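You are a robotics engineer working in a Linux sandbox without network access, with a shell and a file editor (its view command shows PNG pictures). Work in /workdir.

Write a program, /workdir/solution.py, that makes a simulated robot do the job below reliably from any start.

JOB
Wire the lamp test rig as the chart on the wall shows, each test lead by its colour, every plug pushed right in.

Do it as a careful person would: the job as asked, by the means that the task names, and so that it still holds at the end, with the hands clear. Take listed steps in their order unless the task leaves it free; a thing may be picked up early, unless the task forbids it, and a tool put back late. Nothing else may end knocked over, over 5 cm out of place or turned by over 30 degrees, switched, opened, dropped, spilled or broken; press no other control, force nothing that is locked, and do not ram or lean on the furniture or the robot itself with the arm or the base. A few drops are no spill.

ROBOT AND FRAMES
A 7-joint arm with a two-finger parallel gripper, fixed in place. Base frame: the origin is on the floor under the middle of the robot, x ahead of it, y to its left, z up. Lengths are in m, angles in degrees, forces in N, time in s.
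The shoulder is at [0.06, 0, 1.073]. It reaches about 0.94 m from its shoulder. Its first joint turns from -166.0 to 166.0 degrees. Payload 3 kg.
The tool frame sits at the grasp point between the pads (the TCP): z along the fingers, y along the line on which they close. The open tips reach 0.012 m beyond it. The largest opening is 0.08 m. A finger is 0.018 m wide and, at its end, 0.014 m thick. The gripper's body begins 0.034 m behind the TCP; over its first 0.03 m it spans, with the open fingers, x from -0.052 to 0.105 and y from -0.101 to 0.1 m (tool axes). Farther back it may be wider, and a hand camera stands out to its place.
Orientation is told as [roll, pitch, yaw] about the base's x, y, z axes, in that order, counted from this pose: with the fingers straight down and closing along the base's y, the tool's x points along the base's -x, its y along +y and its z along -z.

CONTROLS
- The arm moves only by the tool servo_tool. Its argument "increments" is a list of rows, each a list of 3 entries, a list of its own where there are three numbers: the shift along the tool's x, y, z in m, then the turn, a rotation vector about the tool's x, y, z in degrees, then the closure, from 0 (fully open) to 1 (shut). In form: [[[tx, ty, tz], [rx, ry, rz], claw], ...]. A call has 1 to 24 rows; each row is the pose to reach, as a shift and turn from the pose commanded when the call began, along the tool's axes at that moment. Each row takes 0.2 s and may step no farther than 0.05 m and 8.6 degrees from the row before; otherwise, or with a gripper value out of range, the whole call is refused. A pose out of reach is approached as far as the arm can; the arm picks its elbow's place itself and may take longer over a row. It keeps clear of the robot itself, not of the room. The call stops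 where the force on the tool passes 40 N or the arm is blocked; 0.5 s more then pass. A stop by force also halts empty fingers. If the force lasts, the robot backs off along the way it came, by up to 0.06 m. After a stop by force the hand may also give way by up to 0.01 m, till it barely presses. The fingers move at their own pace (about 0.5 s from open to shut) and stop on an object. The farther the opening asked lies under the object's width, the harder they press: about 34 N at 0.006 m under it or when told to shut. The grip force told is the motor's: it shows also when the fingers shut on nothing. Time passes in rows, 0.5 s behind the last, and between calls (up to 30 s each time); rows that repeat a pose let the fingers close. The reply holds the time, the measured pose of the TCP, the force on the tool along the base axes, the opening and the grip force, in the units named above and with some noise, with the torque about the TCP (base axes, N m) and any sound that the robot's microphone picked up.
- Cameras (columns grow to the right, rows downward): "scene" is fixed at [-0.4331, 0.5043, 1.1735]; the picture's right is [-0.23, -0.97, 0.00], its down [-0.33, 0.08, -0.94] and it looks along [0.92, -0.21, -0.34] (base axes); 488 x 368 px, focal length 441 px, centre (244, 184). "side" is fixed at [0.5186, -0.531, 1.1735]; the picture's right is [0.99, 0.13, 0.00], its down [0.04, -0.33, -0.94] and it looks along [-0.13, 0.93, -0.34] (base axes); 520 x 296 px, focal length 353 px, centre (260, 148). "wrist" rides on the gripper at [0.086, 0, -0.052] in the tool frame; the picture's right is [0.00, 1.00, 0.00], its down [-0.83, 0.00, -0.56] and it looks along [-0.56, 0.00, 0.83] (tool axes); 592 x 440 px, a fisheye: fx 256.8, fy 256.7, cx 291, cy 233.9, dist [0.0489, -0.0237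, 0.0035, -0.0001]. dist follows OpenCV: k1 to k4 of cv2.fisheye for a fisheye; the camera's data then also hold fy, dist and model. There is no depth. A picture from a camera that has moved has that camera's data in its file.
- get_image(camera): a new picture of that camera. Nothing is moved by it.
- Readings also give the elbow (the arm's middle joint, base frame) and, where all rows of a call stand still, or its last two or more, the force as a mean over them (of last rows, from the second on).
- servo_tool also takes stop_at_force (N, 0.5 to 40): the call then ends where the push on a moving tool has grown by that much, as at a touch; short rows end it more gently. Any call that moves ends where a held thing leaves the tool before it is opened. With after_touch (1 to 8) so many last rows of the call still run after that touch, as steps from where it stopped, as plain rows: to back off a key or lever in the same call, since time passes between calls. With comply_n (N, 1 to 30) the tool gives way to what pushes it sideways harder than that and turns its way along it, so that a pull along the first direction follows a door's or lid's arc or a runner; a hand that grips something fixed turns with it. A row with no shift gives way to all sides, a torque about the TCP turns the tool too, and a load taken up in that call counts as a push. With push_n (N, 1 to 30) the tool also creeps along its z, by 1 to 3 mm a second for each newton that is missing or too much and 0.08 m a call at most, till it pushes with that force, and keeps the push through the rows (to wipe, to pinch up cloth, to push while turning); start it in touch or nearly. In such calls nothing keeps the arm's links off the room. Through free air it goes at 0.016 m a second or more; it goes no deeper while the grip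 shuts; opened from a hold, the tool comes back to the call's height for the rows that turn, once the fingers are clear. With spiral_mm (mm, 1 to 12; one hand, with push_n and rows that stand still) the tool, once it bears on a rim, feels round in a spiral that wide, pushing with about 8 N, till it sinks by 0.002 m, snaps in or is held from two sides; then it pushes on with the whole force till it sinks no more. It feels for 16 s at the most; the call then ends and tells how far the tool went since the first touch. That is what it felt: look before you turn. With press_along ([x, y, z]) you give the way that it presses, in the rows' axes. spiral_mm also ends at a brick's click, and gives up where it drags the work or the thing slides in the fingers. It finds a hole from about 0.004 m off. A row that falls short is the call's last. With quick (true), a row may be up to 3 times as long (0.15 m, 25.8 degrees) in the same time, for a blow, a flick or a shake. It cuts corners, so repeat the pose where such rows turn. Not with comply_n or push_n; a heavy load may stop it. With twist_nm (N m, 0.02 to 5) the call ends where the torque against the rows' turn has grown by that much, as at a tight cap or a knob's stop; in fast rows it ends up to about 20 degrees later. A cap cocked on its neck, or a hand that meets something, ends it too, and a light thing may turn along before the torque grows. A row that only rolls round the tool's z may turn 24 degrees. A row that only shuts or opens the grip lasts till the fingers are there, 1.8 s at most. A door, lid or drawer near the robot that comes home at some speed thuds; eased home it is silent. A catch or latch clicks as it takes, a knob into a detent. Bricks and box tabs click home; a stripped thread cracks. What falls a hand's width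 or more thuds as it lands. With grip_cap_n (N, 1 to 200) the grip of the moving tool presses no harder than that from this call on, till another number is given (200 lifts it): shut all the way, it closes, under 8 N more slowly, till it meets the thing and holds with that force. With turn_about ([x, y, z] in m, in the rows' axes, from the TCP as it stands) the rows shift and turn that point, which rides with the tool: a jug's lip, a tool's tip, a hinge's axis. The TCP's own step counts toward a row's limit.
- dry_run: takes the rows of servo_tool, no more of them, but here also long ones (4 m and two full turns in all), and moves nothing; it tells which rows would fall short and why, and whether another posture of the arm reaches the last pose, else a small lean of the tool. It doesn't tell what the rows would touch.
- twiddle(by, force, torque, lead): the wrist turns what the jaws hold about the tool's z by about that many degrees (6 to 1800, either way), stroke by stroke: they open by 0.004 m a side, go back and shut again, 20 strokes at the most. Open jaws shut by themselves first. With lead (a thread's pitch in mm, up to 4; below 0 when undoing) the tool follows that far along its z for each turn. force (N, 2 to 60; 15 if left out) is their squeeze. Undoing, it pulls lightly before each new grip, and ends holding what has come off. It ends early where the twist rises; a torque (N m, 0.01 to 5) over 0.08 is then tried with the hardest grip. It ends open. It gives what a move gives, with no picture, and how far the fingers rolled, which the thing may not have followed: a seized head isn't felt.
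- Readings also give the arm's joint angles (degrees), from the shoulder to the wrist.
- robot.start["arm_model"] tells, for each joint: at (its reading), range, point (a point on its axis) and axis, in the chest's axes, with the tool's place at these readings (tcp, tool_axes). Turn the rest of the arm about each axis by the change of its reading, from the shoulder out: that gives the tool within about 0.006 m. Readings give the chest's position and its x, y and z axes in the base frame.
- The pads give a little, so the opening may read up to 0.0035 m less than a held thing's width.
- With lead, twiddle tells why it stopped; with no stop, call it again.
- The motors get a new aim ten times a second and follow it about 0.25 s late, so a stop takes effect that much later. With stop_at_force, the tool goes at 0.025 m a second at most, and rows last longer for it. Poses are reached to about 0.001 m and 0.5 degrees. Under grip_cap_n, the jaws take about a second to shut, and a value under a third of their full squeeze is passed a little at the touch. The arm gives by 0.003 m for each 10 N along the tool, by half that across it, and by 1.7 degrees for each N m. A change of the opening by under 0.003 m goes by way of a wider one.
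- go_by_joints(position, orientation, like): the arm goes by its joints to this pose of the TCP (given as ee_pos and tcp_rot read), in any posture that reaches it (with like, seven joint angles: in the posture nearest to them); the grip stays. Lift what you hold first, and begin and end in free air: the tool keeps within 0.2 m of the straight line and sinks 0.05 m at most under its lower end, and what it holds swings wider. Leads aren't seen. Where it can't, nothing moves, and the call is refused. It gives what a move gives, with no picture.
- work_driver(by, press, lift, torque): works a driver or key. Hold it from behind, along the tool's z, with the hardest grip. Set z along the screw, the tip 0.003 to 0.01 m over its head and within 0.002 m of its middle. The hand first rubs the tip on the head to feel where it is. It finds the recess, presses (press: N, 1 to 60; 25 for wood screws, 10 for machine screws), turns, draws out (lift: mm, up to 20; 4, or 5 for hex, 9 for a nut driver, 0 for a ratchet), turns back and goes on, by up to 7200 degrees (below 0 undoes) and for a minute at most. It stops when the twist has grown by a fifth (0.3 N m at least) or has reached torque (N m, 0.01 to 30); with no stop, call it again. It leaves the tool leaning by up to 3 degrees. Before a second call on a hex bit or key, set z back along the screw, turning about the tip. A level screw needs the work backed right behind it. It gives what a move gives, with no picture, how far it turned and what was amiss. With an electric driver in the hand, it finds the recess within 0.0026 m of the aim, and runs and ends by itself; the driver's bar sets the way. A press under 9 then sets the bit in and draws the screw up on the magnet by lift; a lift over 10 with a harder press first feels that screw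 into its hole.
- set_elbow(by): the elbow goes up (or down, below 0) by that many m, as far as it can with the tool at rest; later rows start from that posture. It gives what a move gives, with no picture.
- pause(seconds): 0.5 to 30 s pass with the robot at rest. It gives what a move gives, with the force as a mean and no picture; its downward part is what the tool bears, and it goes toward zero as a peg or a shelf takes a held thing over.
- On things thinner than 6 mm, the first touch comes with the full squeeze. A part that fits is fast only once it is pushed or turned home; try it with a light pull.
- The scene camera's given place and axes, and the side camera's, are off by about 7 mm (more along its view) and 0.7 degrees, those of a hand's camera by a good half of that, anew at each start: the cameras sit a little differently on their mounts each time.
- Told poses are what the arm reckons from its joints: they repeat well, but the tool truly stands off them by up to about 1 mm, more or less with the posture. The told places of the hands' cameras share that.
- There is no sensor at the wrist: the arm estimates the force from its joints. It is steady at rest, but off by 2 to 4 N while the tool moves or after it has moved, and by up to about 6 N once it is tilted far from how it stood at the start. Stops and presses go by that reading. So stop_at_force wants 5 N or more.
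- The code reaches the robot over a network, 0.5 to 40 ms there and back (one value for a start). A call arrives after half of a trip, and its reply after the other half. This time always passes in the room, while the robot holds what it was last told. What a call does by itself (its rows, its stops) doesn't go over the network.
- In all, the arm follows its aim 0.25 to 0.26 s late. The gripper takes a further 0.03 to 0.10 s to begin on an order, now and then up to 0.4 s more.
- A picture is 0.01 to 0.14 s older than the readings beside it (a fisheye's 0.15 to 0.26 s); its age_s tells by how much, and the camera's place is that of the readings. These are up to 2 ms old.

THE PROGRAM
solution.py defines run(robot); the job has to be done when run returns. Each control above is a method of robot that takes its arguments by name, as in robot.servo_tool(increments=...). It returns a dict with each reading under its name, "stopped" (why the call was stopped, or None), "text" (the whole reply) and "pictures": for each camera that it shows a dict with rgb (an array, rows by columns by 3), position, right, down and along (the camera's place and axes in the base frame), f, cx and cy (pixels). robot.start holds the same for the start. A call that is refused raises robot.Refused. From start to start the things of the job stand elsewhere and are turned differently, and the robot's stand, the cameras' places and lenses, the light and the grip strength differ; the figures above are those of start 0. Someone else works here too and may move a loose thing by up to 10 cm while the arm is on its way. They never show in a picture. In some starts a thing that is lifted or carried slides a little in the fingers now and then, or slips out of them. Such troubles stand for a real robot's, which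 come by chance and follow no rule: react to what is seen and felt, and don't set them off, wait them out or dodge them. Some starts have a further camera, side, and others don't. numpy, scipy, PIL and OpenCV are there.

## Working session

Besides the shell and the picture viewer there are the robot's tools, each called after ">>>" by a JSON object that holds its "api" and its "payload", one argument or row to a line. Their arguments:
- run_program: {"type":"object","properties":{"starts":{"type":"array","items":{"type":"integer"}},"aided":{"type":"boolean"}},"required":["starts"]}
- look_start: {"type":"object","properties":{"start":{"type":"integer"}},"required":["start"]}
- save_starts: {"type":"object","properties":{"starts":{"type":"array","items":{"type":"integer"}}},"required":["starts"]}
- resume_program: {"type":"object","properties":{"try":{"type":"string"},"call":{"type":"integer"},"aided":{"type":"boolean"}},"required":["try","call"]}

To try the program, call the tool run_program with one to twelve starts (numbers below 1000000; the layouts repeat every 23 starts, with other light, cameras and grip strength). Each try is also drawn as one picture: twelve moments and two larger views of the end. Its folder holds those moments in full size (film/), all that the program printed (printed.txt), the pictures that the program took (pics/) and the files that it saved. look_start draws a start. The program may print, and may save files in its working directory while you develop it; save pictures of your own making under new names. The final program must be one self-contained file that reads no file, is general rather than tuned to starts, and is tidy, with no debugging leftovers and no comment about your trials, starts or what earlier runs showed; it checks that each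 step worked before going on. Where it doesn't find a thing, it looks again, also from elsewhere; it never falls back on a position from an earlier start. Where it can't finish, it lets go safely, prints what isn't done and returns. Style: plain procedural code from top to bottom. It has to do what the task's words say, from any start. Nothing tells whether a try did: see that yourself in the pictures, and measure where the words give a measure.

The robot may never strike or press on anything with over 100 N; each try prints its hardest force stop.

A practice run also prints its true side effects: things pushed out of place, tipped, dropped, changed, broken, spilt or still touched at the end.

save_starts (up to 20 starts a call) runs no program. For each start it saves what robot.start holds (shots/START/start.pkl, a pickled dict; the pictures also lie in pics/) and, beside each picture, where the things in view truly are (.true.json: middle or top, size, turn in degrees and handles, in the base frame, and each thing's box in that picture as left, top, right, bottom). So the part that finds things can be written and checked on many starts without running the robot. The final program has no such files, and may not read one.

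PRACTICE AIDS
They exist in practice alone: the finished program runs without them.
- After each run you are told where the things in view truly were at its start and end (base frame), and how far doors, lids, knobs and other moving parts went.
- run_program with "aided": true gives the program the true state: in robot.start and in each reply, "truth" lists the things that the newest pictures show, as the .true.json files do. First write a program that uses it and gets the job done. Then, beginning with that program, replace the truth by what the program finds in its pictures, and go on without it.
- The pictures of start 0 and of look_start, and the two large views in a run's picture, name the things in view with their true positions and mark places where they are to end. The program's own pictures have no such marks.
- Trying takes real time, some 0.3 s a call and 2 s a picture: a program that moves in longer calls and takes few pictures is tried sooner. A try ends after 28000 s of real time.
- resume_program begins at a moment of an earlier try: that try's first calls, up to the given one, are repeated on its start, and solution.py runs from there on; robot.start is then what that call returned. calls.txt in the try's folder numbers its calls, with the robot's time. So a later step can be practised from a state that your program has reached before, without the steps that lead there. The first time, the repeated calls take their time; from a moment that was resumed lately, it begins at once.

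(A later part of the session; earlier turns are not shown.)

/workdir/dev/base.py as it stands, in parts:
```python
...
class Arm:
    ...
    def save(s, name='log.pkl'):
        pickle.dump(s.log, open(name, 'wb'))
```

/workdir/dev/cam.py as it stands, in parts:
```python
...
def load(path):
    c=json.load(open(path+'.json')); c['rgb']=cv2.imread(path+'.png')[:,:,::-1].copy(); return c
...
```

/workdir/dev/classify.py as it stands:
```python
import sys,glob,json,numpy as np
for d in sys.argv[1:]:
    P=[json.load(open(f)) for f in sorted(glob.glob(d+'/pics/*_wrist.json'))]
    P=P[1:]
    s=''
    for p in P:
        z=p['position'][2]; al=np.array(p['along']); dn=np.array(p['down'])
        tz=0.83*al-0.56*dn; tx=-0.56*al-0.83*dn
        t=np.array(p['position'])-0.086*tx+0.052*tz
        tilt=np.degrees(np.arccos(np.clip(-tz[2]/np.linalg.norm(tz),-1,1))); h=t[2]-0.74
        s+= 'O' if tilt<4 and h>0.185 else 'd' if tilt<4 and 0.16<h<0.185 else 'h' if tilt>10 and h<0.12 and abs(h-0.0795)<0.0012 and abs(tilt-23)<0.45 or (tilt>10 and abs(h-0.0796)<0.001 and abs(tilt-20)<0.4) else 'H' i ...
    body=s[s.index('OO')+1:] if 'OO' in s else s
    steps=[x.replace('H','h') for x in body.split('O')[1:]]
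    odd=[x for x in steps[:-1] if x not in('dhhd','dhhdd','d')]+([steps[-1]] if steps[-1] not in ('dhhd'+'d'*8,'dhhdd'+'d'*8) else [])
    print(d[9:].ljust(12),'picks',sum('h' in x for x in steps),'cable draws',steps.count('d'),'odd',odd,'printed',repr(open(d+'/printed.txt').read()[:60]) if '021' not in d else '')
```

>>> {"api": "run_program", "payload": {
  "starts": [668622,895376,299010,787098,356781,969732,447987,757939,11545,132704,693947,187773]
}}

```text
start 668622: the program ran to its end; ended at 502 s after 384 calls; force stops 0; side effects: none; picture: runs/029_start668622/film.png
truly, at the start (base frame, m): red test lead middle [0.171, 0.571, 0.743]; red test plug middle [0.247, 0.668, 0.746], turned -62.0 degrees; red test plug middle [0.293, 0.579, 0.747], turned -62.0 degrees; black test lead middle [0.295, 0.499, 0.742]; black test plug middle [0.333, 0.643, 0.746], turned -50.0 degrees; black test plug middle [0.443, 0.513, 0.746], turned -50.0 degrees; yellow test lead middle [0.5, 0.296, 0.742]; yellow test plug middle [0.55, 0.408, 0.746], turned -48.0 degrees; yellow test plug middle [0.617, 0.333, 0.746], turned -48.0 degrees; blue test lead middle [0.566, 0.16, 0.742]; blue test plug middle [0.623, 0.268, 0.746], turned -52.0 degrees; blue test plug middle [0.685, 0.189, 0.746], turned -52.0 degrees
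truly, at the end (base frame, m): red test lead middle [0.315, 0.566, 0.763]; red test plug middle [0.33, 0.698, 0.788], turned -46.0 degrees; red test plug middle [0.445, 0.583, 0.788], turned -45.0 degrees; black test lead middle [0.41, 0.483, 0.762]; black test plug middle [0.373, 0.655, 0.788], turned -45.0 degrees; black test plug middle [0.583, 0.445, 0.788], turned -45.0 degrees; yellow test lead middle [0.494, 0.385, 0.763]; yellow test plug middle [0.519, 0.509, 0.788], turned -45.0 degrees; yellow test plug middle [0.62, 0.408, 0.788], turned -45.0 degrees; blue test lead middle [0.615, 0.26, 0.764]; blue test plug middle [0.657, 0.371, 0.788], turned -45.0 degrees; blue test plug middle [0.728, 0.3, 0.788], turned -44.0 degrees

start 895376: the program ran to its end; ended at 598 s after 439 calls; force stops 0; side effects: none; picture: runs/029_start895376/film.png
truly, at the start (base frame, m): red test lead middle [0.238, 0.425, 0.742]; red test plug middle [0.281, 0.539, 0.746], turned -44.0 degrees; red test plug middle [0.352, 0.47, 0.746], turned -44.0 degrees; black test lead middle [0.341, 0.421, 0.743]; black test plug middle [0.36, 0.569, 0.746], turned -42.0 degrees; black test plug middle [0.486, 0.455, 0.746], turned -42.0 degrees; yellow test lead middle [0.404, 0.242, 0.741]; yellow test plug middle [0.467, 0.347, 0.746], turned -55.0 degrees; yellow test plug middle [0.524, 0.266, 0.746], turned -55.0 degrees; blue test lead middle [0.579, 0.209, 0.742]; blue test plug middle [0.684, 0.273, 0.746], turned -83.0 degrees; blue test plug middle [0.696, 0.173, 0.746], turned -83.0 degrees
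truly, at the end (base frame, m): red test lead middle [0.381, 0.5, 0.764]; red test plug middle [0.401, 0.627, 0.788], turned -45.0 degrees; red test plug middle [0.516, 0.512, 0.788], turned -45.0 degrees; black test lead middle [0.481, 0.411, 0.759]; black test plug middle [0.443, 0.585, 0.788], turned -45.0 degrees; black test plug middle [0.654, 0.374, 0.788], turned -45.0 degrees; yellow test lead middle [0.564, 0.314, 0.763]; yellow test plug middle [0.59, 0.438, 0.788], turned -45.0 degrees; yellow test plug middle [0.691, 0.337, 0.788], turned -44.0 degrees; blue test lead middle [0.685, 0.19, 0.764]; blue test plug middle [0.727, 0.3, 0.788], turned -45.0 degrees; blue test plug middle [0.798, 0.23, 0.788], turned -44.0 degrees

start 299010: the program ran to its end; ended at 693 s after 517 calls; force stops 0; side effects: none; picture: runs/029_start299010/film.png
truly, at the start (base frame, m): red test lead middle [0.273, 0.387, 0.745]; red test plug middle [0.328, 0.494, 0.747], turned -49.0 degrees; red test plug middle [0.377, 0.436, 0.746], turned -39.0 degrees; black test lead middle [0.324, 0.395, 0.742]; black test plug middle [0.364, 0.537, 0.746], turned -51.0 degrees; black test plug middle [0.474, 0.407, 0.746], turned -51.0 degrees; yellow test lead middle [0.516, 0.278, 0.742]; yellow test plug middle [0.579, 0.383, 0.746], turned -55.0 degrees; yellow test plug middle [0.637, 0.301, 0.746], turned -55.0 degrees; blue test lead middle [0.614, 0.16, 0.742]; blue test plug middle [0.658, 0.274, 0.746], turned -45.0 degrees; blue test plug middle [0.728, 0.203, 0.746], turned -45.0 degrees
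truly, at the end (base frame, m): red test lead middle [0.354, 0.528, 0.763]; red test plug middle [0.366, 0.663, 0.788], turned -45.0 degrees; red test plug middle [0.481, 0.547, 0.788], turned -45.0 degrees; black test lead middle [0.441, 0.446, 0.768]; black test plug middle [0.408, 0.62, 0.788], turned -45.0 degrees; black test plug middle [0.619, 0.409, 0.788], turned -45.0 degrees; yellow test lead middle [0.534, 0.345, 0.763]; yellow test plug middle [0.554, 0.474, 0.788], turned -45.0 degrees; yellow test plug middle [0.655, 0.373, 0.788], turned -45.0 degrees; blue test lead middle [0.653, 0.222, 0.764]; blue test plug middle [0.692, 0.336, 0.788], turned -46.0 degrees; blue test plug middle [0.763, 0.265, 0.788], turned -45.0 degrees

start 787098: the program ran to its end; ended at 530 s after 399 calls; force stops 0; side effects: none; picture: runs/029_start787098/film.png
truly, at the start (base frame, m): red test lead middle [0.332, 0.43, 0.742]; red test plug middle [0.346, 0.552, 0.746], turned -31.0 degrees; red test plug middle [0.432, 0.501, 0.746], turned -31.0 degrees; black test lead middle [0.491, 0.277, 0.743]; black test plug middle [0.571, 0.402, 0.746], turned -67.0 degrees; black test plug middle [0.637, 0.246, 0.746], turned -68.0 degrees; yellow test lead middle [0.574, 0.205, 0.742]; yellow test plug middle [0.629, 0.315, 0.746], turned -51.0 degrees; yellow test plug middle [0.692, 0.238, 0.746], turned -51.0 degrees; blue test lead middle [0.674, 0.091, 0.742]; blue test plug middle [0.732, 0.199, 0.746], turned -53.0 degrees; blue test plug middle [0.793, 0.119, 0.746], turned -53.0 degrees
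truly, at the end (base frame, m): red test lead middle [0.422, 0.46, 0.764]; red test plug middle [0.436, 0.592, 0.788], turned -45.0 degrees; red test plug middle [0.552, 0.477, 0.788], turned -45.0 degrees; black test lead middle [0.513, 0.374, 0.769]; black test plug middle [0.479, 0.549, 0.788], turned -44.0 degrees; black test plug middle [0.689, 0.339, 0.788], turned -45.0 degrees; yellow test lead middle [0.6, 0.279, 0.763]; yellow test plug middle [0.625, 0.403, 0.788], turned -45.0 degrees; yellow test plug middle [0.726, 0.302, 0.788], turned -44.0 degrees; blue test lead middle [0.723, 0.152, 0.764]; blue test plug middle [0.763, 0.265, 0.788], turned -46.0 degrees; blue test plug middle [0.834, 0.194, 0.788], turned -45.0 degrees

start 356781: the program ran to its end; ended at 556 s after 408 calls; force stops 0; side effects: none; picture: runs/029_start356781/film.png
truly, at the start (base frame, m): red test lead middle [0.13, 0.498, 0.742]; red test plug middle [0.207, 0.593, 0.746], turned -63.0 degrees; red test plug middle [0.252, 0.504, 0.746], turned -63.0 degrees; black test lead middle [0.277, 0.305, 0.742]; black test plug middle [0.325, 0.446, 0.746], turned -53.0 degrees; black test plug middle [0.427, 0.309, 0.746], turned -54.0 degrees; yellow test lead middle [0.394, 0.207, 0.743]; yellow test plug middle [0.366, 0.332, 0.747], turned -10.0 degrees; yellow test plug middle [0.479, 0.298, 0.746], turned -18.0 degrees; blue test lead middle [0.537, 0.096, 0.742]; blue test plug middle [0.508, 0.214, 0.746], turned -10.0 degrees; blue test plug middle [0.606, 0.197, 0.746], turned -10.0 degrees
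truly, at the end (base frame, m): red test lead middle [0.28, 0.46, 0.764]; red test plug middle [0.295, 0.592, 0.788], turned -45.0 degrees; red test plug middle [0.41, 0.477, 0.788], turned -45.0 degrees; black test lead middle [0.376, 0.375, 0.76]; black test plug middle [0.337, 0.549, 0.788], turned -45.0 degrees; black test plug middle [0.548, 0.339, 0.788], turned -45.0 degrees; yellow test lead middle [0.46, 0.277, 0.764]; yellow test plug middle [0.484, 0.403, 0.788], turned -45.0 degrees; yellow test plug middle [0.585, 0.302, 0.788], turned -45.0 degrees; blue test lead middle [0.582, 0.151, 0.764]; blue test plug middle [0.622, 0.265, 0.788], turned -45.0 degrees; blue test plug middle [0.692, 0.194, 0.788], turned -45.0 degrees

start 969732: the program ran to its end; ended at 524 s after 402 calls; force stops 0; side effects: none; picture: runs/029_start969732/film.png
truly, at the start (base frame, m): red test lead middle [0.327, 0.39, 0.742]; red test plug middle [0.419, 0.47, 0.746], turned -73.0 degrees; red test plug middle [0.448, 0.375, 0.746], turned -73.0 degrees; black test lead middle [0.471, 0.24, 0.742]; black test plug middle [0.528, 0.377, 0.746], turned -57.0 degrees; black test plug middle [0.62, 0.234, 0.746], turned -57.0 degrees; yellow test lead middle [0.376, 0.215, 0.742]; yellow test plug middle [0.469, 0.294, 0.747], turned -73.0 degrees; yellow test plug middle [0.497, 0.199, 0.747], turned -74.0 degrees; blue test lead middle [0.566, 0.033, 0.742]; blue test plug middle [0.608, 0.148, 0.746], turned -44.0 degrees; blue test plug middle [0.679, 0.079, 0.746], turned -44.0 degrees
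truly, at the end (base frame, m): red test lead middle [0.384, 0.427, 0.764]; red test plug middle [0.401, 0.556, 0.788], turned -45.0 degrees; red test plug middle [0.516, 0.441, 0.788], turned -45.0 degrees; black test lead middle [0.49, 0.338, 0.767]; black test plug middle [0.443, 0.514, 0.788], turned -45.0 degrees; black test plug middle [0.654, 0.303, 0.788], turned -45.0 degrees; yellow test lead middle [0.565, 0.244, 0.763]; yellow test plug middle [0.59, 0.368, 0.788], turned -45.0 degrees; yellow test plug middle [0.691, 0.267, 0.788], turned -45.0 degrees; blue test lead middle [0.688, 0.116, 0.764]; blue test plug middle [0.728, 0.23, 0.788], turned -45.0 degrees; blue test plug middle [0.798, 0.159, 0.788], turned -45.0 degrees

start 447987: the program ran to its end; ended at 511 s after 381 calls; force stops 0; side effects: none; picture: runs/029_start447987/film.png
truly, at the start (base frame, m): red test lead middle [0.37, 0.269, 0.741]; red test plug middle [0.412, 0.383, 0.746], turned -44.0 degrees; red test plug middle [0.483, 0.314, 0.746], turned -44.0 degrees; black test lead middle [0.401, 0.366, 0.743]; black test plug middle [0.434, 0.506, 0.746], turned -44.0 degrees; black test plug middle [0.556, 0.388, 0.746], turned -44.0 degrees; yellow test lead middle [0.565, 0.141, 0.742]; yellow test plug middle [0.626, 0.247, 0.746], turned -54.0 degrees; yellow test plug middle [0.685, 0.166, 0.746], turned -54.0 degrees; blue test lead middle [0.745, 0.027, 0.742]; blue test plug middle [0.757, 0.149, 0.746], turned -30.0 degrees; blue test plug middle [0.843, 0.099, 0.746], turned -30.0 degrees
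truly, at the end (base frame, m): red test lead middle [0.457, 0.425, 0.764]; red test plug middle [0.472, 0.556, 0.788], turned -45.0 degrees; red test plug middle [0.587, 0.441, 0.788], turned -45.0 degrees; black test lead middle [0.545, 0.342, 0.765]; black test plug middle [0.514, 0.514, 0.788], turned -45.0 degrees; black test plug middle [0.725, 0.303, 0.788], turned -45.0 degrees; yellow test lead middle [0.637, 0.241, 0.764]; yellow test plug middle [0.661, 0.368, 0.788], turned -45.0 degrees; yellow test plug middle [0.762, 0.267, 0.788], turned -45.0 degrees; blue test lead middle [0.759, 0.116, 0.764]; blue test plug middle [0.798, 0.23, 0.788], turned -45.0 degrees; blue test plug middle [0.869, 0.159, 0.788], turned -45.0 degrees

start 757939: the program ran to its end; ended at 674 s after 498 calls; force stops 0; side effects: none; picture: runs/029_start757939/film.png
truly, at the start (base frame, m): red test lead middle [0.318, 0.358, 0.745]; red test plug middle [0.348, 0.478, 0.746], turned -37.0 degrees; red test plug middle [0.425, 0.415, 0.746], turned -37.0 degrees; black test lead middle [0.338, 0.398, 0.742]; black test plug middle [0.413, 0.526, 0.746], turned -65.0 degrees; black test plug middle [0.484, 0.372, 0.746], turned -65.0 degrees; yellow test lead middle [0.499, 0.25, 0.742]; yellow test plug middle [0.589, 0.333, 0.746], turned -71.0 degrees; yellow test plug middle [0.621, 0.238, 0.746], turned -71.0 degrees; blue test lead middle [0.703, 0.054, 0.742]; blue test plug middle [0.702, 0.177, 0.746], turned -24.0 degrees; blue test plug middle [0.794, 0.137, 0.746], turned -24.0 degrees
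truly, at the end (base frame, m): red test lead middle [0.386, 0.495, 0.763]; red test plug middle [0.401, 0.627, 0.788], turned -45.0 degrees; red test plug middle [0.516, 0.512, 0.788], turned -45.0 degrees; black test lead middle [0.477, 0.409, 0.769]; black test plug middle [0.443, 0.585, 0.788], turned -45.0 degrees; black test plug middle [0.654, 0.374, 0.788], turned -45.0 degrees; yellow test lead middle [0.565, 0.314, 0.763]; yellow test plug middle [0.59, 0.438, 0.788], turned -45.0 degrees; yellow test plug middle [0.691, 0.337, 0.788], turned -44.0 degrees; blue test lead middle [0.686, 0.189, 0.764]; blue test plug middle [0.728, 0.3, 0.788], turned -45.0 degrees; blue test plug middle [0.798, 0.23, 0.788], turned -44.0 degrees

start 11545: the program ran to its end; ended at 561 s after 424 calls; force stops 0; side effects: none; picture: runs/029_start11545/film.png
truly, at the start (base frame, m): red test lead middle [0.344, 0.535, 0.742]; red test plug middle [0.374, 0.653, 0.746], turned -38.0 degrees; red test plug middle [0.452, 0.591, 0.746], turned -38.0 degrees; black test lead middle [0.419, 0.401, 0.743]; black test plug middle [0.52, 0.515, 0.746], turned -77.0 degrees; black test plug middle [0.558, 0.331, 0.746], turned -83.0 degrees; yellow test lead middle [0.485, 0.276, 0.742]; yellow test plug middle [0.541, 0.387, 0.746], turned -54.0 degrees; yellow test plug middle [0.601, 0.307, 0.746], turned -49.0 degrees; blue test lead middle [0.661, 0.2, 0.742]; blue test plug middle [0.714, 0.309, 0.746], turned -50.0 degrees; blue test plug middle [0.778, 0.233, 0.746], turned -50.0 degrees
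truly, at the end (base frame, m): red test lead middle [0.421, 0.531, 0.763]; red test plug middle [0.436, 0.663, 0.788], turned -45.0 degrees; red test plug middle [0.551, 0.547, 0.788], turned -45.0 degrees; black test lead middle [0.513, 0.445, 0.768]; black test plug middle [0.479, 0.62, 0.788], turned -45.0 degrees; black test plug middle [0.689, 0.409, 0.788], turned -45.0 degrees; yellow test lead middle [0.601, 0.348, 0.764]; yellow test plug middle [0.625, 0.474, 0.788], turned -45.0 degrees; yellow test plug middle [0.726, 0.373, 0.788], turned -45.0 degrees; blue test lead middle [0.723, 0.223, 0.764]; blue test plug middle [0.763, 0.336, 0.788], turned -45.0 degrees; blue test plug middle [0.834, 0.265, 0.788], turned -45.0 degrees

start 132704: the program ran to its end; ended at 564 s after 420 calls; force stops 0; side effects: none; picture: runs/029_start132704/film.png
truly, at the start (base frame, m): red test lead middle [0.289, 0.417, 0.742]; red test plug middle [0.307, 0.538, 0.746], turned -33.0 degrees; red test plug middle [0.391, 0.484, 0.746], turned -33.0 degrees; black test lead middle [0.436, 0.268, 0.742]; black test plug middle [0.428, 0.417, 0.746], turned -32.0 degrees; black test plug middle [0.572, 0.327, 0.746], turned -32.0 degrees; yellow test lead middle [0.553, 0.151, 0.742]; yellow test plug middle [0.623, 0.251, 0.746], turned -59.0 degrees; yellow test plug middle [0.674, 0.165, 0.746], turned -59.0 degrees; blue test lead middle [0.637, -0.046, 0.742]; blue test plug middle [0.597, 0.07, 0.746], turned -5.0 degrees; blue test plug middle [0.696, 0.061, 0.746], turned -5.0 degrees
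truly, at the end (base frame, m): red test lead middle [0.386, 0.425, 0.764]; red test plug middle [0.401, 0.557, 0.788], turned -45.0 degrees; red test plug middle [0.516, 0.441, 0.788], turned -45.0 degrees; black test lead middle [0.482, 0.339, 0.758]; black test plug middle [0.443, 0.514, 0.788], turned -45.0 degrees; black test plug middle [0.654, 0.303, 0.788], turned -45.0 degrees; yellow test lead middle [0.565, 0.243, 0.763]; yellow test plug middle [0.59, 0.368, 0.788], turned -45.0 degrees; yellow test plug middle [0.691, 0.266, 0.788], turned -44.0 degrees; blue test lead middle [0.688, 0.116, 0.764]; blue test plug middle [0.728, 0.23, 0.788], turned -45.0 degrees; blue test plug middle [0.798, 0.159, 0.788], turned -45.0 degrees

start 693947: the program ran to its end; ended at 543 s after 407 calls; force stops 0; side effects: none; picture: runs/029_start693947/film.png
truly, at the start (base frame, m): red test lead middle [0.373, 0.357, 0.742]; red test plug middle [0.366, 0.479, 0.746], turned -24.0 degrees; red test plug middle [0.459, 0.443, 0.746], turned -21.0 degrees; black test lead middle [0.379, 0.284, 0.743]; black test plug middle [0.387, 0.432, 0.746], turned -35.0 degrees; black test plug middle [0.519, 0.331, 0.746], turned -37.0 degrees; yellow test lead middle [0.366, 0.212, 0.743]; yellow test plug middle [0.436, 0.312, 0.746], turned -59.0 degrees; yellow test plug middle [0.488, 0.227, 0.746], turned -59.0 degrees; blue test lead middle [0.496, 0.073, 0.741]; blue test plug middle [0.541, 0.186, 0.746], turned -46.0 degrees; blue test plug middle [0.611, 0.115, 0.746], turned -46.0 degrees
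truly, at the end (base frame, m): red test lead middle [0.349, 0.462, 0.763]; red test plug middle [0.366, 0.592, 0.788], turned -45.0 degrees; red test plug middle [0.481, 0.476, 0.788], turned -44.0 degrees; black test lead middle [0.445, 0.373, 0.764]; black test plug middle [0.408, 0.549, 0.788], turned -45.0 degrees; black test plug middle [0.619, 0.339, 0.788], turned -45.0 degrees; yellow test lead middle [0.529, 0.279, 0.764]; yellow test plug middle [0.554, 0.403, 0.788], turned -45.0 degrees; yellow test plug middle [0.655, 0.302, 0.788], turned -44.0 degrees; blue test lead middle [0.652, 0.152, 0.764]; blue test plug middle [0.692, 0.265, 0.788], turned -45.0 degrees; blue test plug middle [0.763, 0.194, 0.788], turned -45.0 degrees

start 187773: the program ran to its end; ended at 633 s after 465 calls; force stops 0; side effects: none; picture: runs/029_start187773/film.png
truly, at the start (base frame, m): red test lead middle [0.176, 0.368, 0.743]; red test plug middle [0.214, 0.483, 0.747], turned -43.0 degrees; red test plug middle [0.289, 0.419, 0.747], turned -43.0 degrees; black test lead middle [0.24, 0.421, 0.742]; black test plug middle [0.268, 0.567, 0.746], turned -46.0 degrees; black test plug middle [0.387, 0.446, 0.746], turned -46.0 degrees; yellow test lead middle [0.335, 0.283, 0.742]; yellow test plug middle [0.44, 0.345, 0.746], turned -84.0 degrees; yellow test plug middle [0.451, 0.246, 0.746], turned -84.0 degrees; blue test lead middle [0.589, 0.084, 0.742]; blue test plug middle [0.629, 0.2, 0.746], turned -43.0 degrees; blue test plug middle [0.702, 0.131, 0.746], turned -43.0 degrees
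truly, at the end (base frame, m): red test lead middle [0.245, 0.495, 0.763]; red test plug middle [0.259, 0.627, 0.788], turned -45.0 degrees; red test plug middle [0.375, 0.512, 0.788], turned -45.0 degrees; black test lead middle [0.335, 0.41, 0.77]; black test plug middle [0.302, 0.585, 0.788], turned -45.0 degrees; black test plug middle [0.513, 0.374, 0.788], turned -45.0 degrees; yellow test lead middle [0.423, 0.314, 0.763]; yellow test plug middle [0.448, 0.438, 0.788], turned -45.0 degrees; yellow test plug middle [0.549, 0.337, 0.788], turned -44.0 degrees; blue test lead middle [0.544, 0.19, 0.764]; blue test plug middle [0.586, 0.3, 0.788], turned -45.0 degrees; blue test plug middle [0.657, 0.23, 0.788], turned -45.0 degrees
```

```bash
cd /workdir && python3 dev/classify.py runs/028_* runs/029_*; cat runs/028_*/printed.txt runs/029_*/printed.txt | head; cmp solution.py dev/final_v3.py
```

```text
start27227   picks 8 cable draws 2 odd [] printed ''
start291295  picks 8 cable draws 1 odd ['dhhhd'] printed ''
start369276  picks 8 cable draws 1 odd [] printed ''
start496411  picks 8 cable draws 1 odd ['dhhhddddddddd'] printed ''
start49940   picks 8 cable draws 2 odd [] printed ''
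start58336   picks 8 cable draws 1 odd [] printed ''
start703893  picks 8 cable draws 2 odd [] printed ''
start801040  picks 9 cable draws 1 odd ['dhh'] printed ''
start908412  picks 8 cable draws 0 odd [] printed ''
start94367   picks 8 cable draws 1 odd [] printed ''
start943864  picks 8 cable draws 3 odd [] printed ''
start99800   picks 8 cable draws 0 odd [] printed ''
start11545   picks 8 cable draws 1 odd ['dhhhd'] printed ''
start132704  picks 8 cable draws 1 odd [] printed ''
start187773  picks 8 cable draws 2 odd [] printed ''
start299010  picks 8 cable draws 7 odd ['ddddddddd'] printed ''
start356781  picks 8 cable draws 1 odd [] printed ''
start447987  picks 8 cable draws 0 odd [] printed ''
start668622  picks 8 cable draws 0 odd [] printed ''
start693947  picks 8 cable draws 1 odd [] printed ''
start757939  picks 12 cable draws 1 odd ['dhd', 'dhd', 'dhd', 'dhd'] printed ''
start787098  picks 8 cable draws 0 odd [] printed ''
start895376  picks 9 cable draws 1 odd ['dhh'] printed ''
start969732  picks 8 cable draws 0 odd [] printed ''
```

```bash
cd /workdir && cmp solution.py dev/final_v3.py && echo same; cat dev/classify.py; ls runs/029_start757939; head -5 runs/029_start757939/calls.txt; ls runs/029_start757939/pics | wc -l; ls runs/029_start757939/pics | head -6
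```

```text
same
import sys,glob,json,numpy as np
for d in sys.argv[1:]:
    P=[json.load(open(f)) for f in sorted(glob.glob(d+'/pics/*_wrist.json'))]
    P=P[1:]
    s=''
    for p in P:
        z=p['position'][2]; al=np.array(p['along']); dn=np.array(p['down'])
        tz=0.83*al-0.56*dn; tx=-0.56*al-0.83*dn
        t=np.array(p['position'])-0.086*tx+0.052*tz
        tilt=np.degrees(np.arccos(np.clip(-tz[2]/np.linalg.norm(tz),-1,1))); h=t[2]-0.74
        s+= 'O' if tilt<4 and h>0.185 else 'd' if tilt<4 and 0.16<h<0.185 else 'h' if tilt>10 and h<0.12 and abs(h-0.0795)<0.0012 and abs(tilt-23)<0.45 or (tilt>10 and abs(h-0.0796)<0.001 and abs(tilt-20)<0.4) else 'H' if tilt>10 and h<0.12 else '?'
    body=s[s.index('OO')+1:] if 'OO' in s else s
    steps=[x.replace('H','h') for x in body.split('O')[1:]]
    odd=[x for x in steps[:-1] if x not in('dhhd','dhhdd','d')]+([steps[-1]] if steps[-1] not in ('dhhd'+'d'*8,'dhhdd'+'d'*8) else [])
    print(d[9:].ljust(12),'picks',sum('h' in x for x in steps),'cable draws',steps.count('d'),'odd',odd,'printed',repr(open(d+'/printed.txt').read()[:60]) if '021' not in d else '')
calls.txt
film
film.png
pics
printed.txt
solution.py
1 4.3 s servo_tool
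2 5.8 s pause
3 5.8 s get_image
4 9.6 s servo_tool
5 10.8 s set_elbow
164
000_scene.json
000_scene.png
000_side.json
000_side.png
000_wrist.json
000_wrist.png
```

View /workdir/runs/029_start757939/film.png

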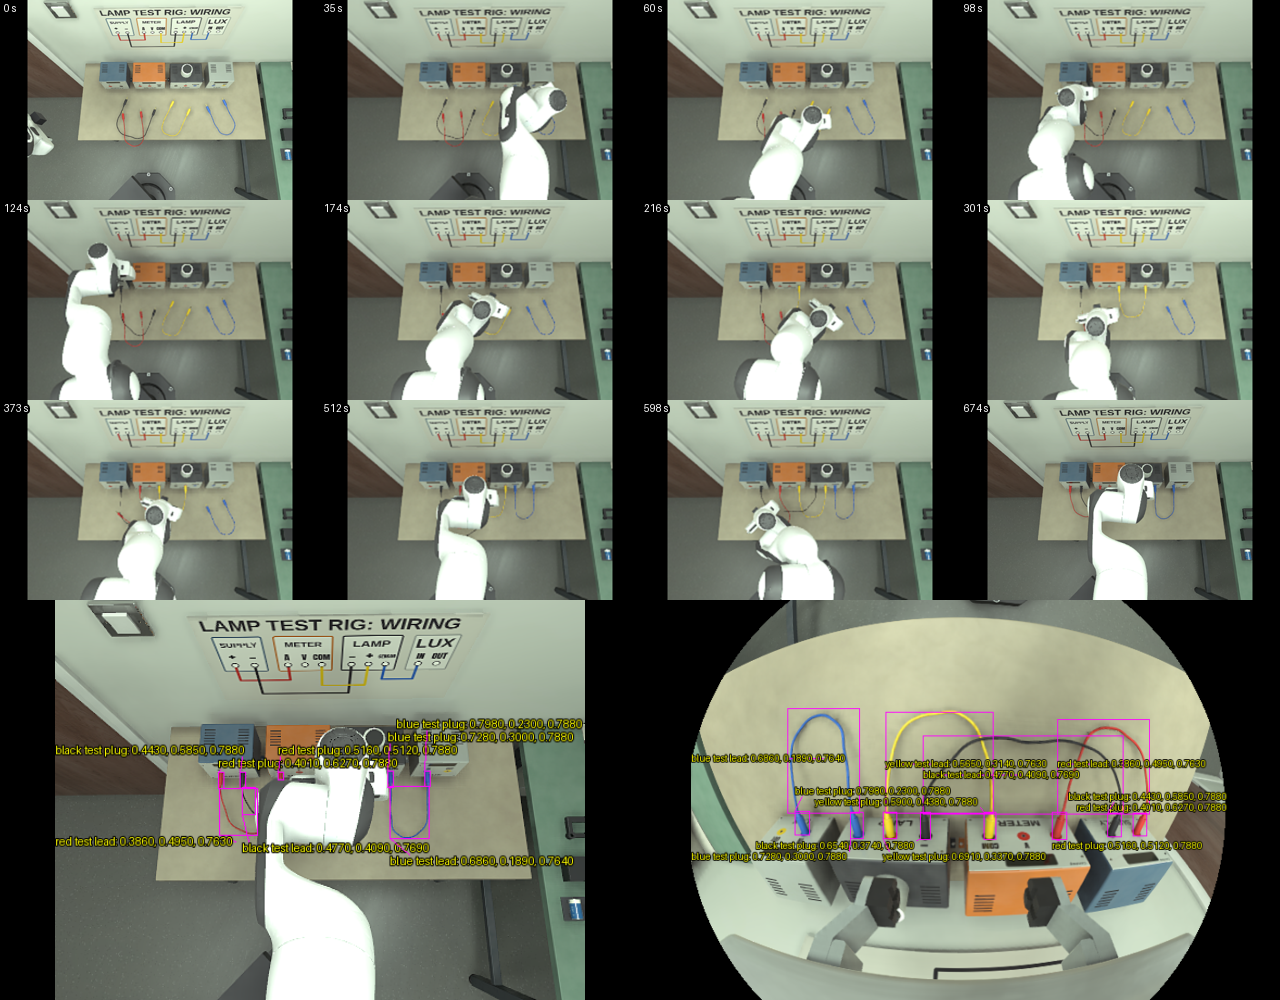

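```bash
cd /workdir && cat > dev/steps.py <<'E'
import sys,glob,json,numpy as np
from PIL import Image, ImageDraw
def kinds(d):
    F=sorted(glob.glob(d+'/pics/*_wrist.json'))[1:]
    out=[]
    for f in F:
        p=json.load(open(f)); al=np.array(p['along']); dn=np.array(p['down'])
        tz=0.83*al-0.56*dn; tx=-0.56*al-0.83*dn
        t=np.array(p['position'])-0.086*tx+0.052*tz
        tilt=np.degrees(np.arccos(np.clip(-tz[2]/np.linalg.norm(tz),-1,1))); h=t[2]-0.74
        out.append(('O' if tilt<4 and h>0.185 else 'd' if tilt<4 and 0.16<h<0.185 else 'h' if tilt>10 and h<0.12 else '?', f[:-5]+'.png'))
    return out
if __name__=='__main__':
    for d in sys.argv[1:]:
        K=kinds(d)
        print(d, ' '.join(('| ' if k=='O' else '')+k+f.split('/')[-1][:3] for k,f in K))
E
python3 dev/steps.py runs/029_start757939 runs/029_start299010 runs/028_start801040 runs/029_start895376; grep -v -E 'servo_tool$|pause$|get_image$|set_elbow$' runs/029_start757939/calls.txt | head
```

```text
runs/029_start757939 ?004 ?012 d016 ?019 ?023 ?027 h030 h034 h038 | O042 | O053 d057 h060 h070 d091 d108 | O112 d116 h119 d131 | O136 d139 h142 h155 d176 | O181 d184 h187 h200 d221 | O224 d227 h230 d241 | O245 d248 h251 h261 d281 d297 | O301 d304 h307 d318 | O321 d324 h327 h336 d355 | O358 d361 h365 h373 d394 | O397 d400 | O418 d422 h425 d436 | O439 d443 h446 h454 d471 | O475 d478 h481 h491 d504 d522 d525 d528 d531 d534 d538 d541 d544 d547
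runs/029_start299010 ?003 ?009 d013 ?017 ?020 ?024 h028 h031 h035 | O040 | O051 d055 h058 h069 d089 | O094 d097 h101 h111 d132 | O136 d140 h143 h153 d168 d186 | O191 d194 h197 h210 d229 d246 | O250 d253 h256 h268 d290 | O293 d296 h299 h308 d326 | O329 d332 | O350 d353 | O357 d360 | O363 d366 | O371 d374 | O378 d381 d384 d387 d390 d394 d397 d400 d403 d406 | O410 d413 | O434 d437 | O456 d459 h462 h471 d490 | O494 d498 h501 h509 d525 d541 d544 d547 d551 d554 d557 d560 d563 d566
runs/028_start801040 ?003 ?008 d012 ?016 ?019 ?023 h026 h030 h034 | O038 | O049 d053 h056 h069 d092 | O097 d100 h104 h114 d136 | O140 d144 h147 h160 d179 | O183 d186 h190 h199 d221 | O225 d228 h231 h240 d259 d275 | O279 d282 h286 h294 d315 | O318 d321 h324 h336 d357 | O362 d365 | O383 d386 h389 h398 | O408 d412 h415 h425 d443 d458 d461 d464 d467 d470 d473 d476 d479 d482
runs/029_start895376 ?003 ?009 d013 ?017 ?020 ?024 h027 h031 h035 | O040 | O051 d055 h059 h070 d094 | O099 d103 h106 h117 d138 | O142 d146 h149 h160 d180 | O183 d186 h190 h200 d214 d232 | O237 d240 h243 h255 d275 | O279 d282 h285 h295 d314 | O318 d322 h325 h336 d353 d371 | O376 d379 | O396 d399 h402 h414 | O424 d427 h430 h442 d460 d463 d466 d469 d472 d475 d478 d481 d485
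6 15.0 s go_by_joints
```

```bash
cd /workdir && python3 - <<'E'
from PIL import Image, ImageDraw
def sheet(d,ns,out,cols=3):
    W,H=520,387
    im=Image.new('RGB',(cols*W,((len(ns)+cols-1)//cols)*H))
    for i,n in enumerate(ns):
        p=Image.open(f'{d}/pics/{n:03d}_wrist.png').convert('RGB').resize((W,H))
        ImageDraw.Draw(p).text((4,4),f'{d[-6:]} {n}',fill=(255,255,0))
        im.paste(p,((i%cols)*W,(i//cols)*H))
    im.save(out)
sheet('runs/029_start757939',[116,131,136,227,241,245,304,318,321,422,436,439],'view/s757939.png')
sheet('runs/029_start299010',[329,350,353,357,366,410,413,434,456],'view/s299010.png')
E
sed -n '116,136p' runs/029_start757939/calls.txt | tr '\n' ';'
```

```text
116 160.4 s servo_tool;117 161.8 s pause;118 161.9 s get_image;119 163.7 s servo_tool;120 164.6 s servo_tool;121 165.5 s servo_tool;122 166.4 s servo_tool;123 167.8 s servo_tool;124 169.3 s servo_tool;125 170.4 s servo_tool;126 173.5 s servo_tool;127 177.7 s servo_tool;128 179.1 s pause;129 179.1 s get_image;130 181.5 s servo_tool;131 182.7 s servo_tool;132 183.6 s servo_tool;133 184.5 s servo_tool;134 185.4 s servo_tool;135 186.8 s servo_tool;136 187.9 s servo_tool;
```

View /workdir/view/s757939.png

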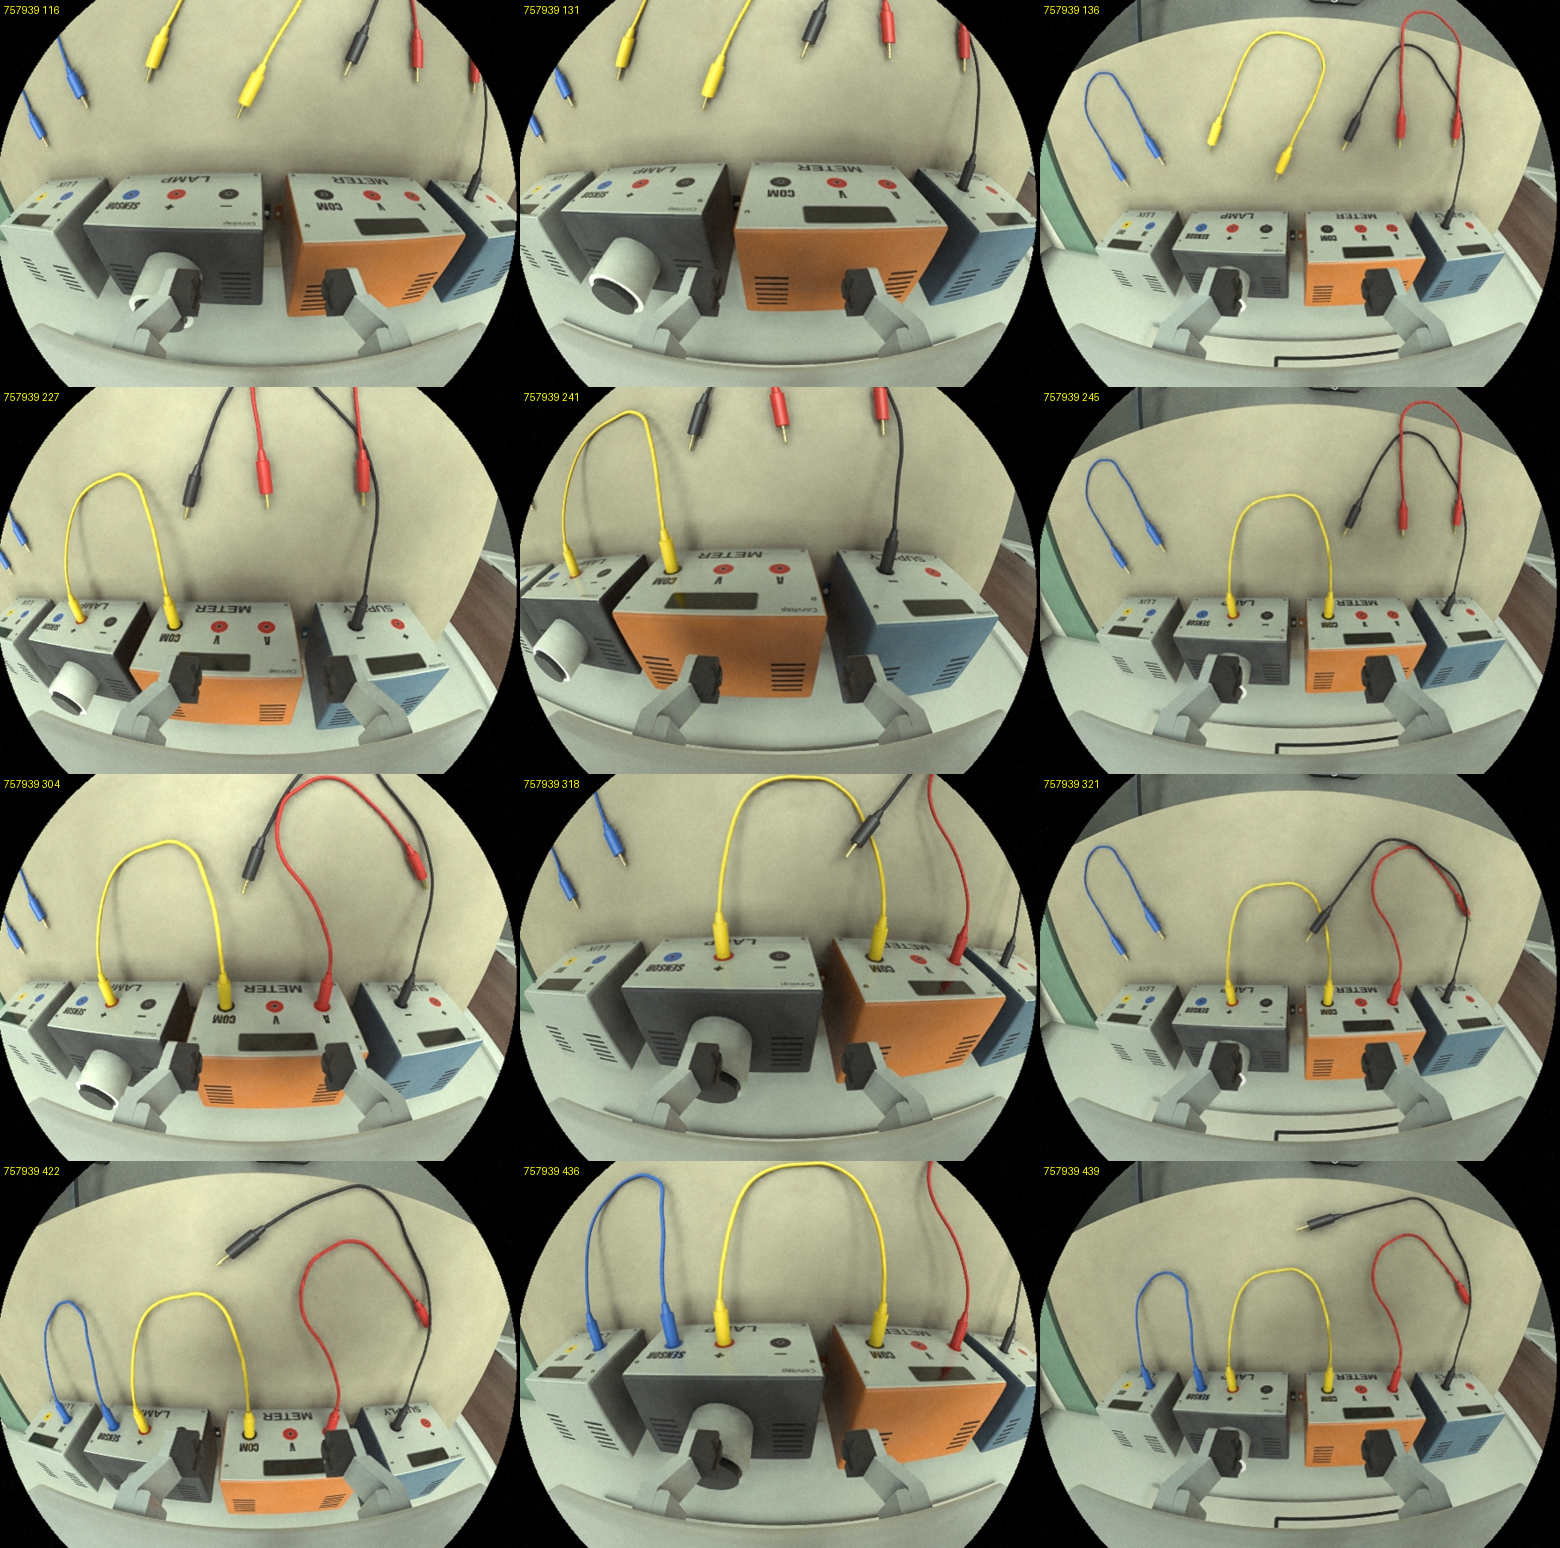

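View /workdir/view/s299010.png

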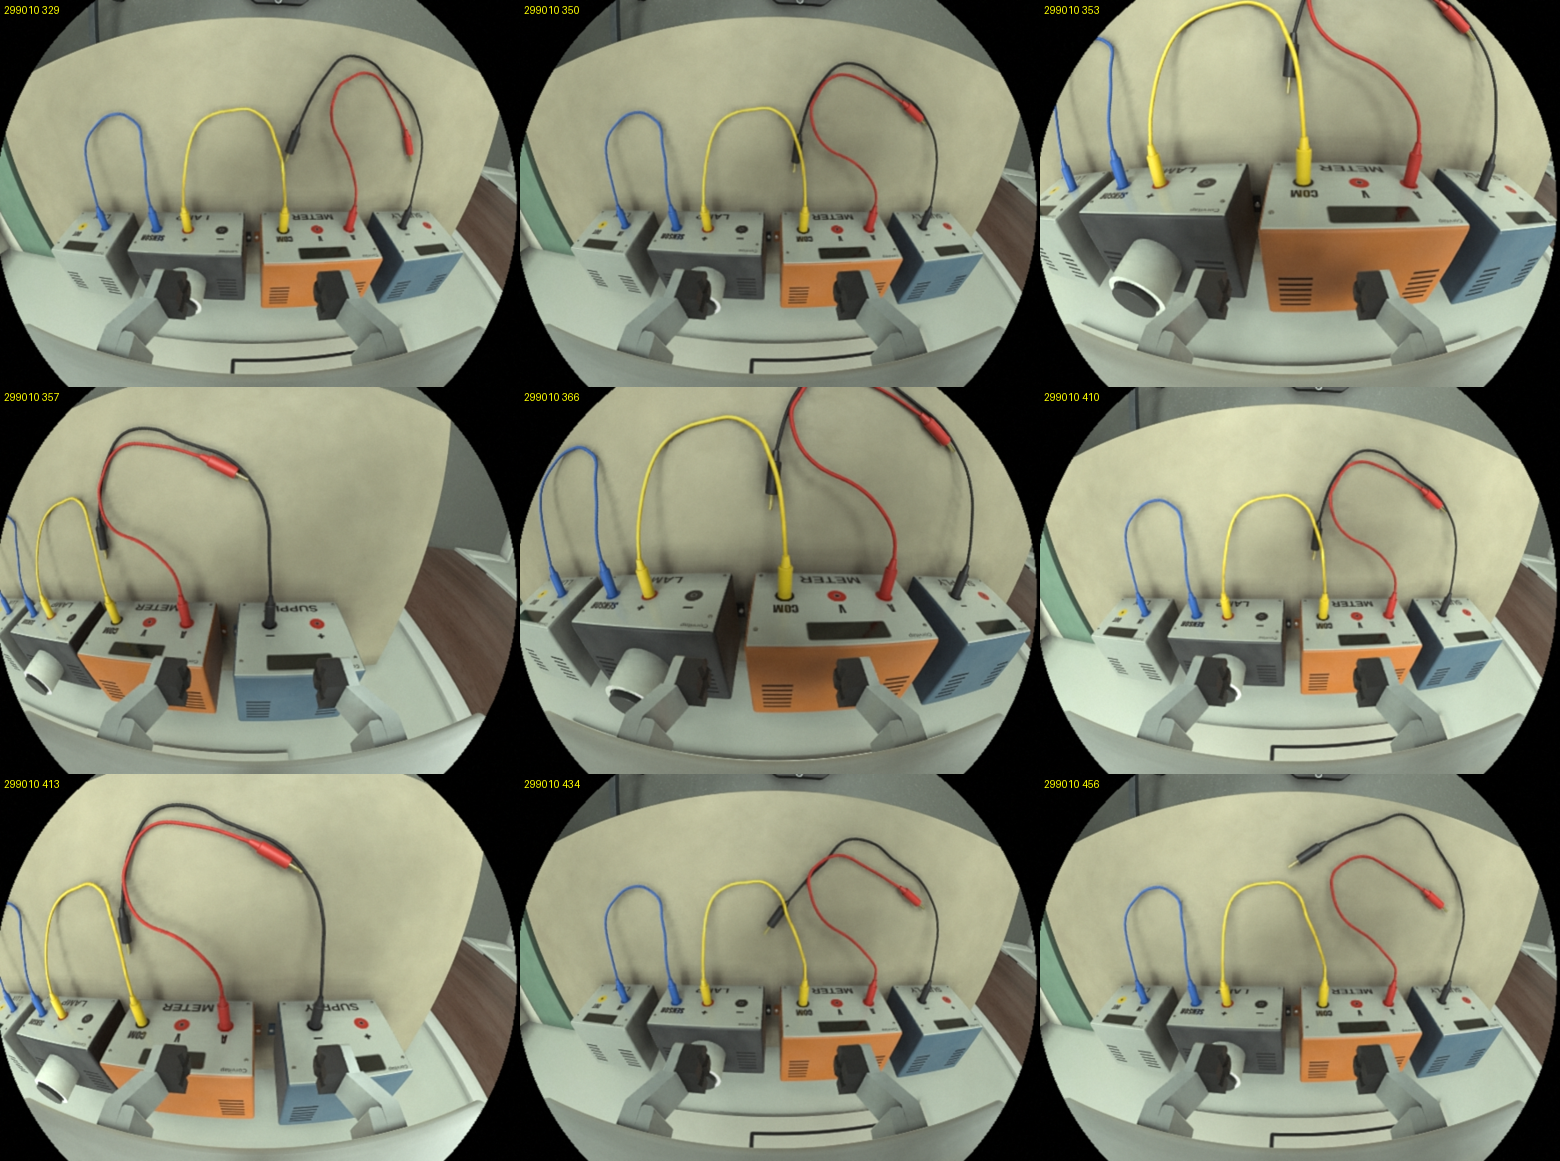

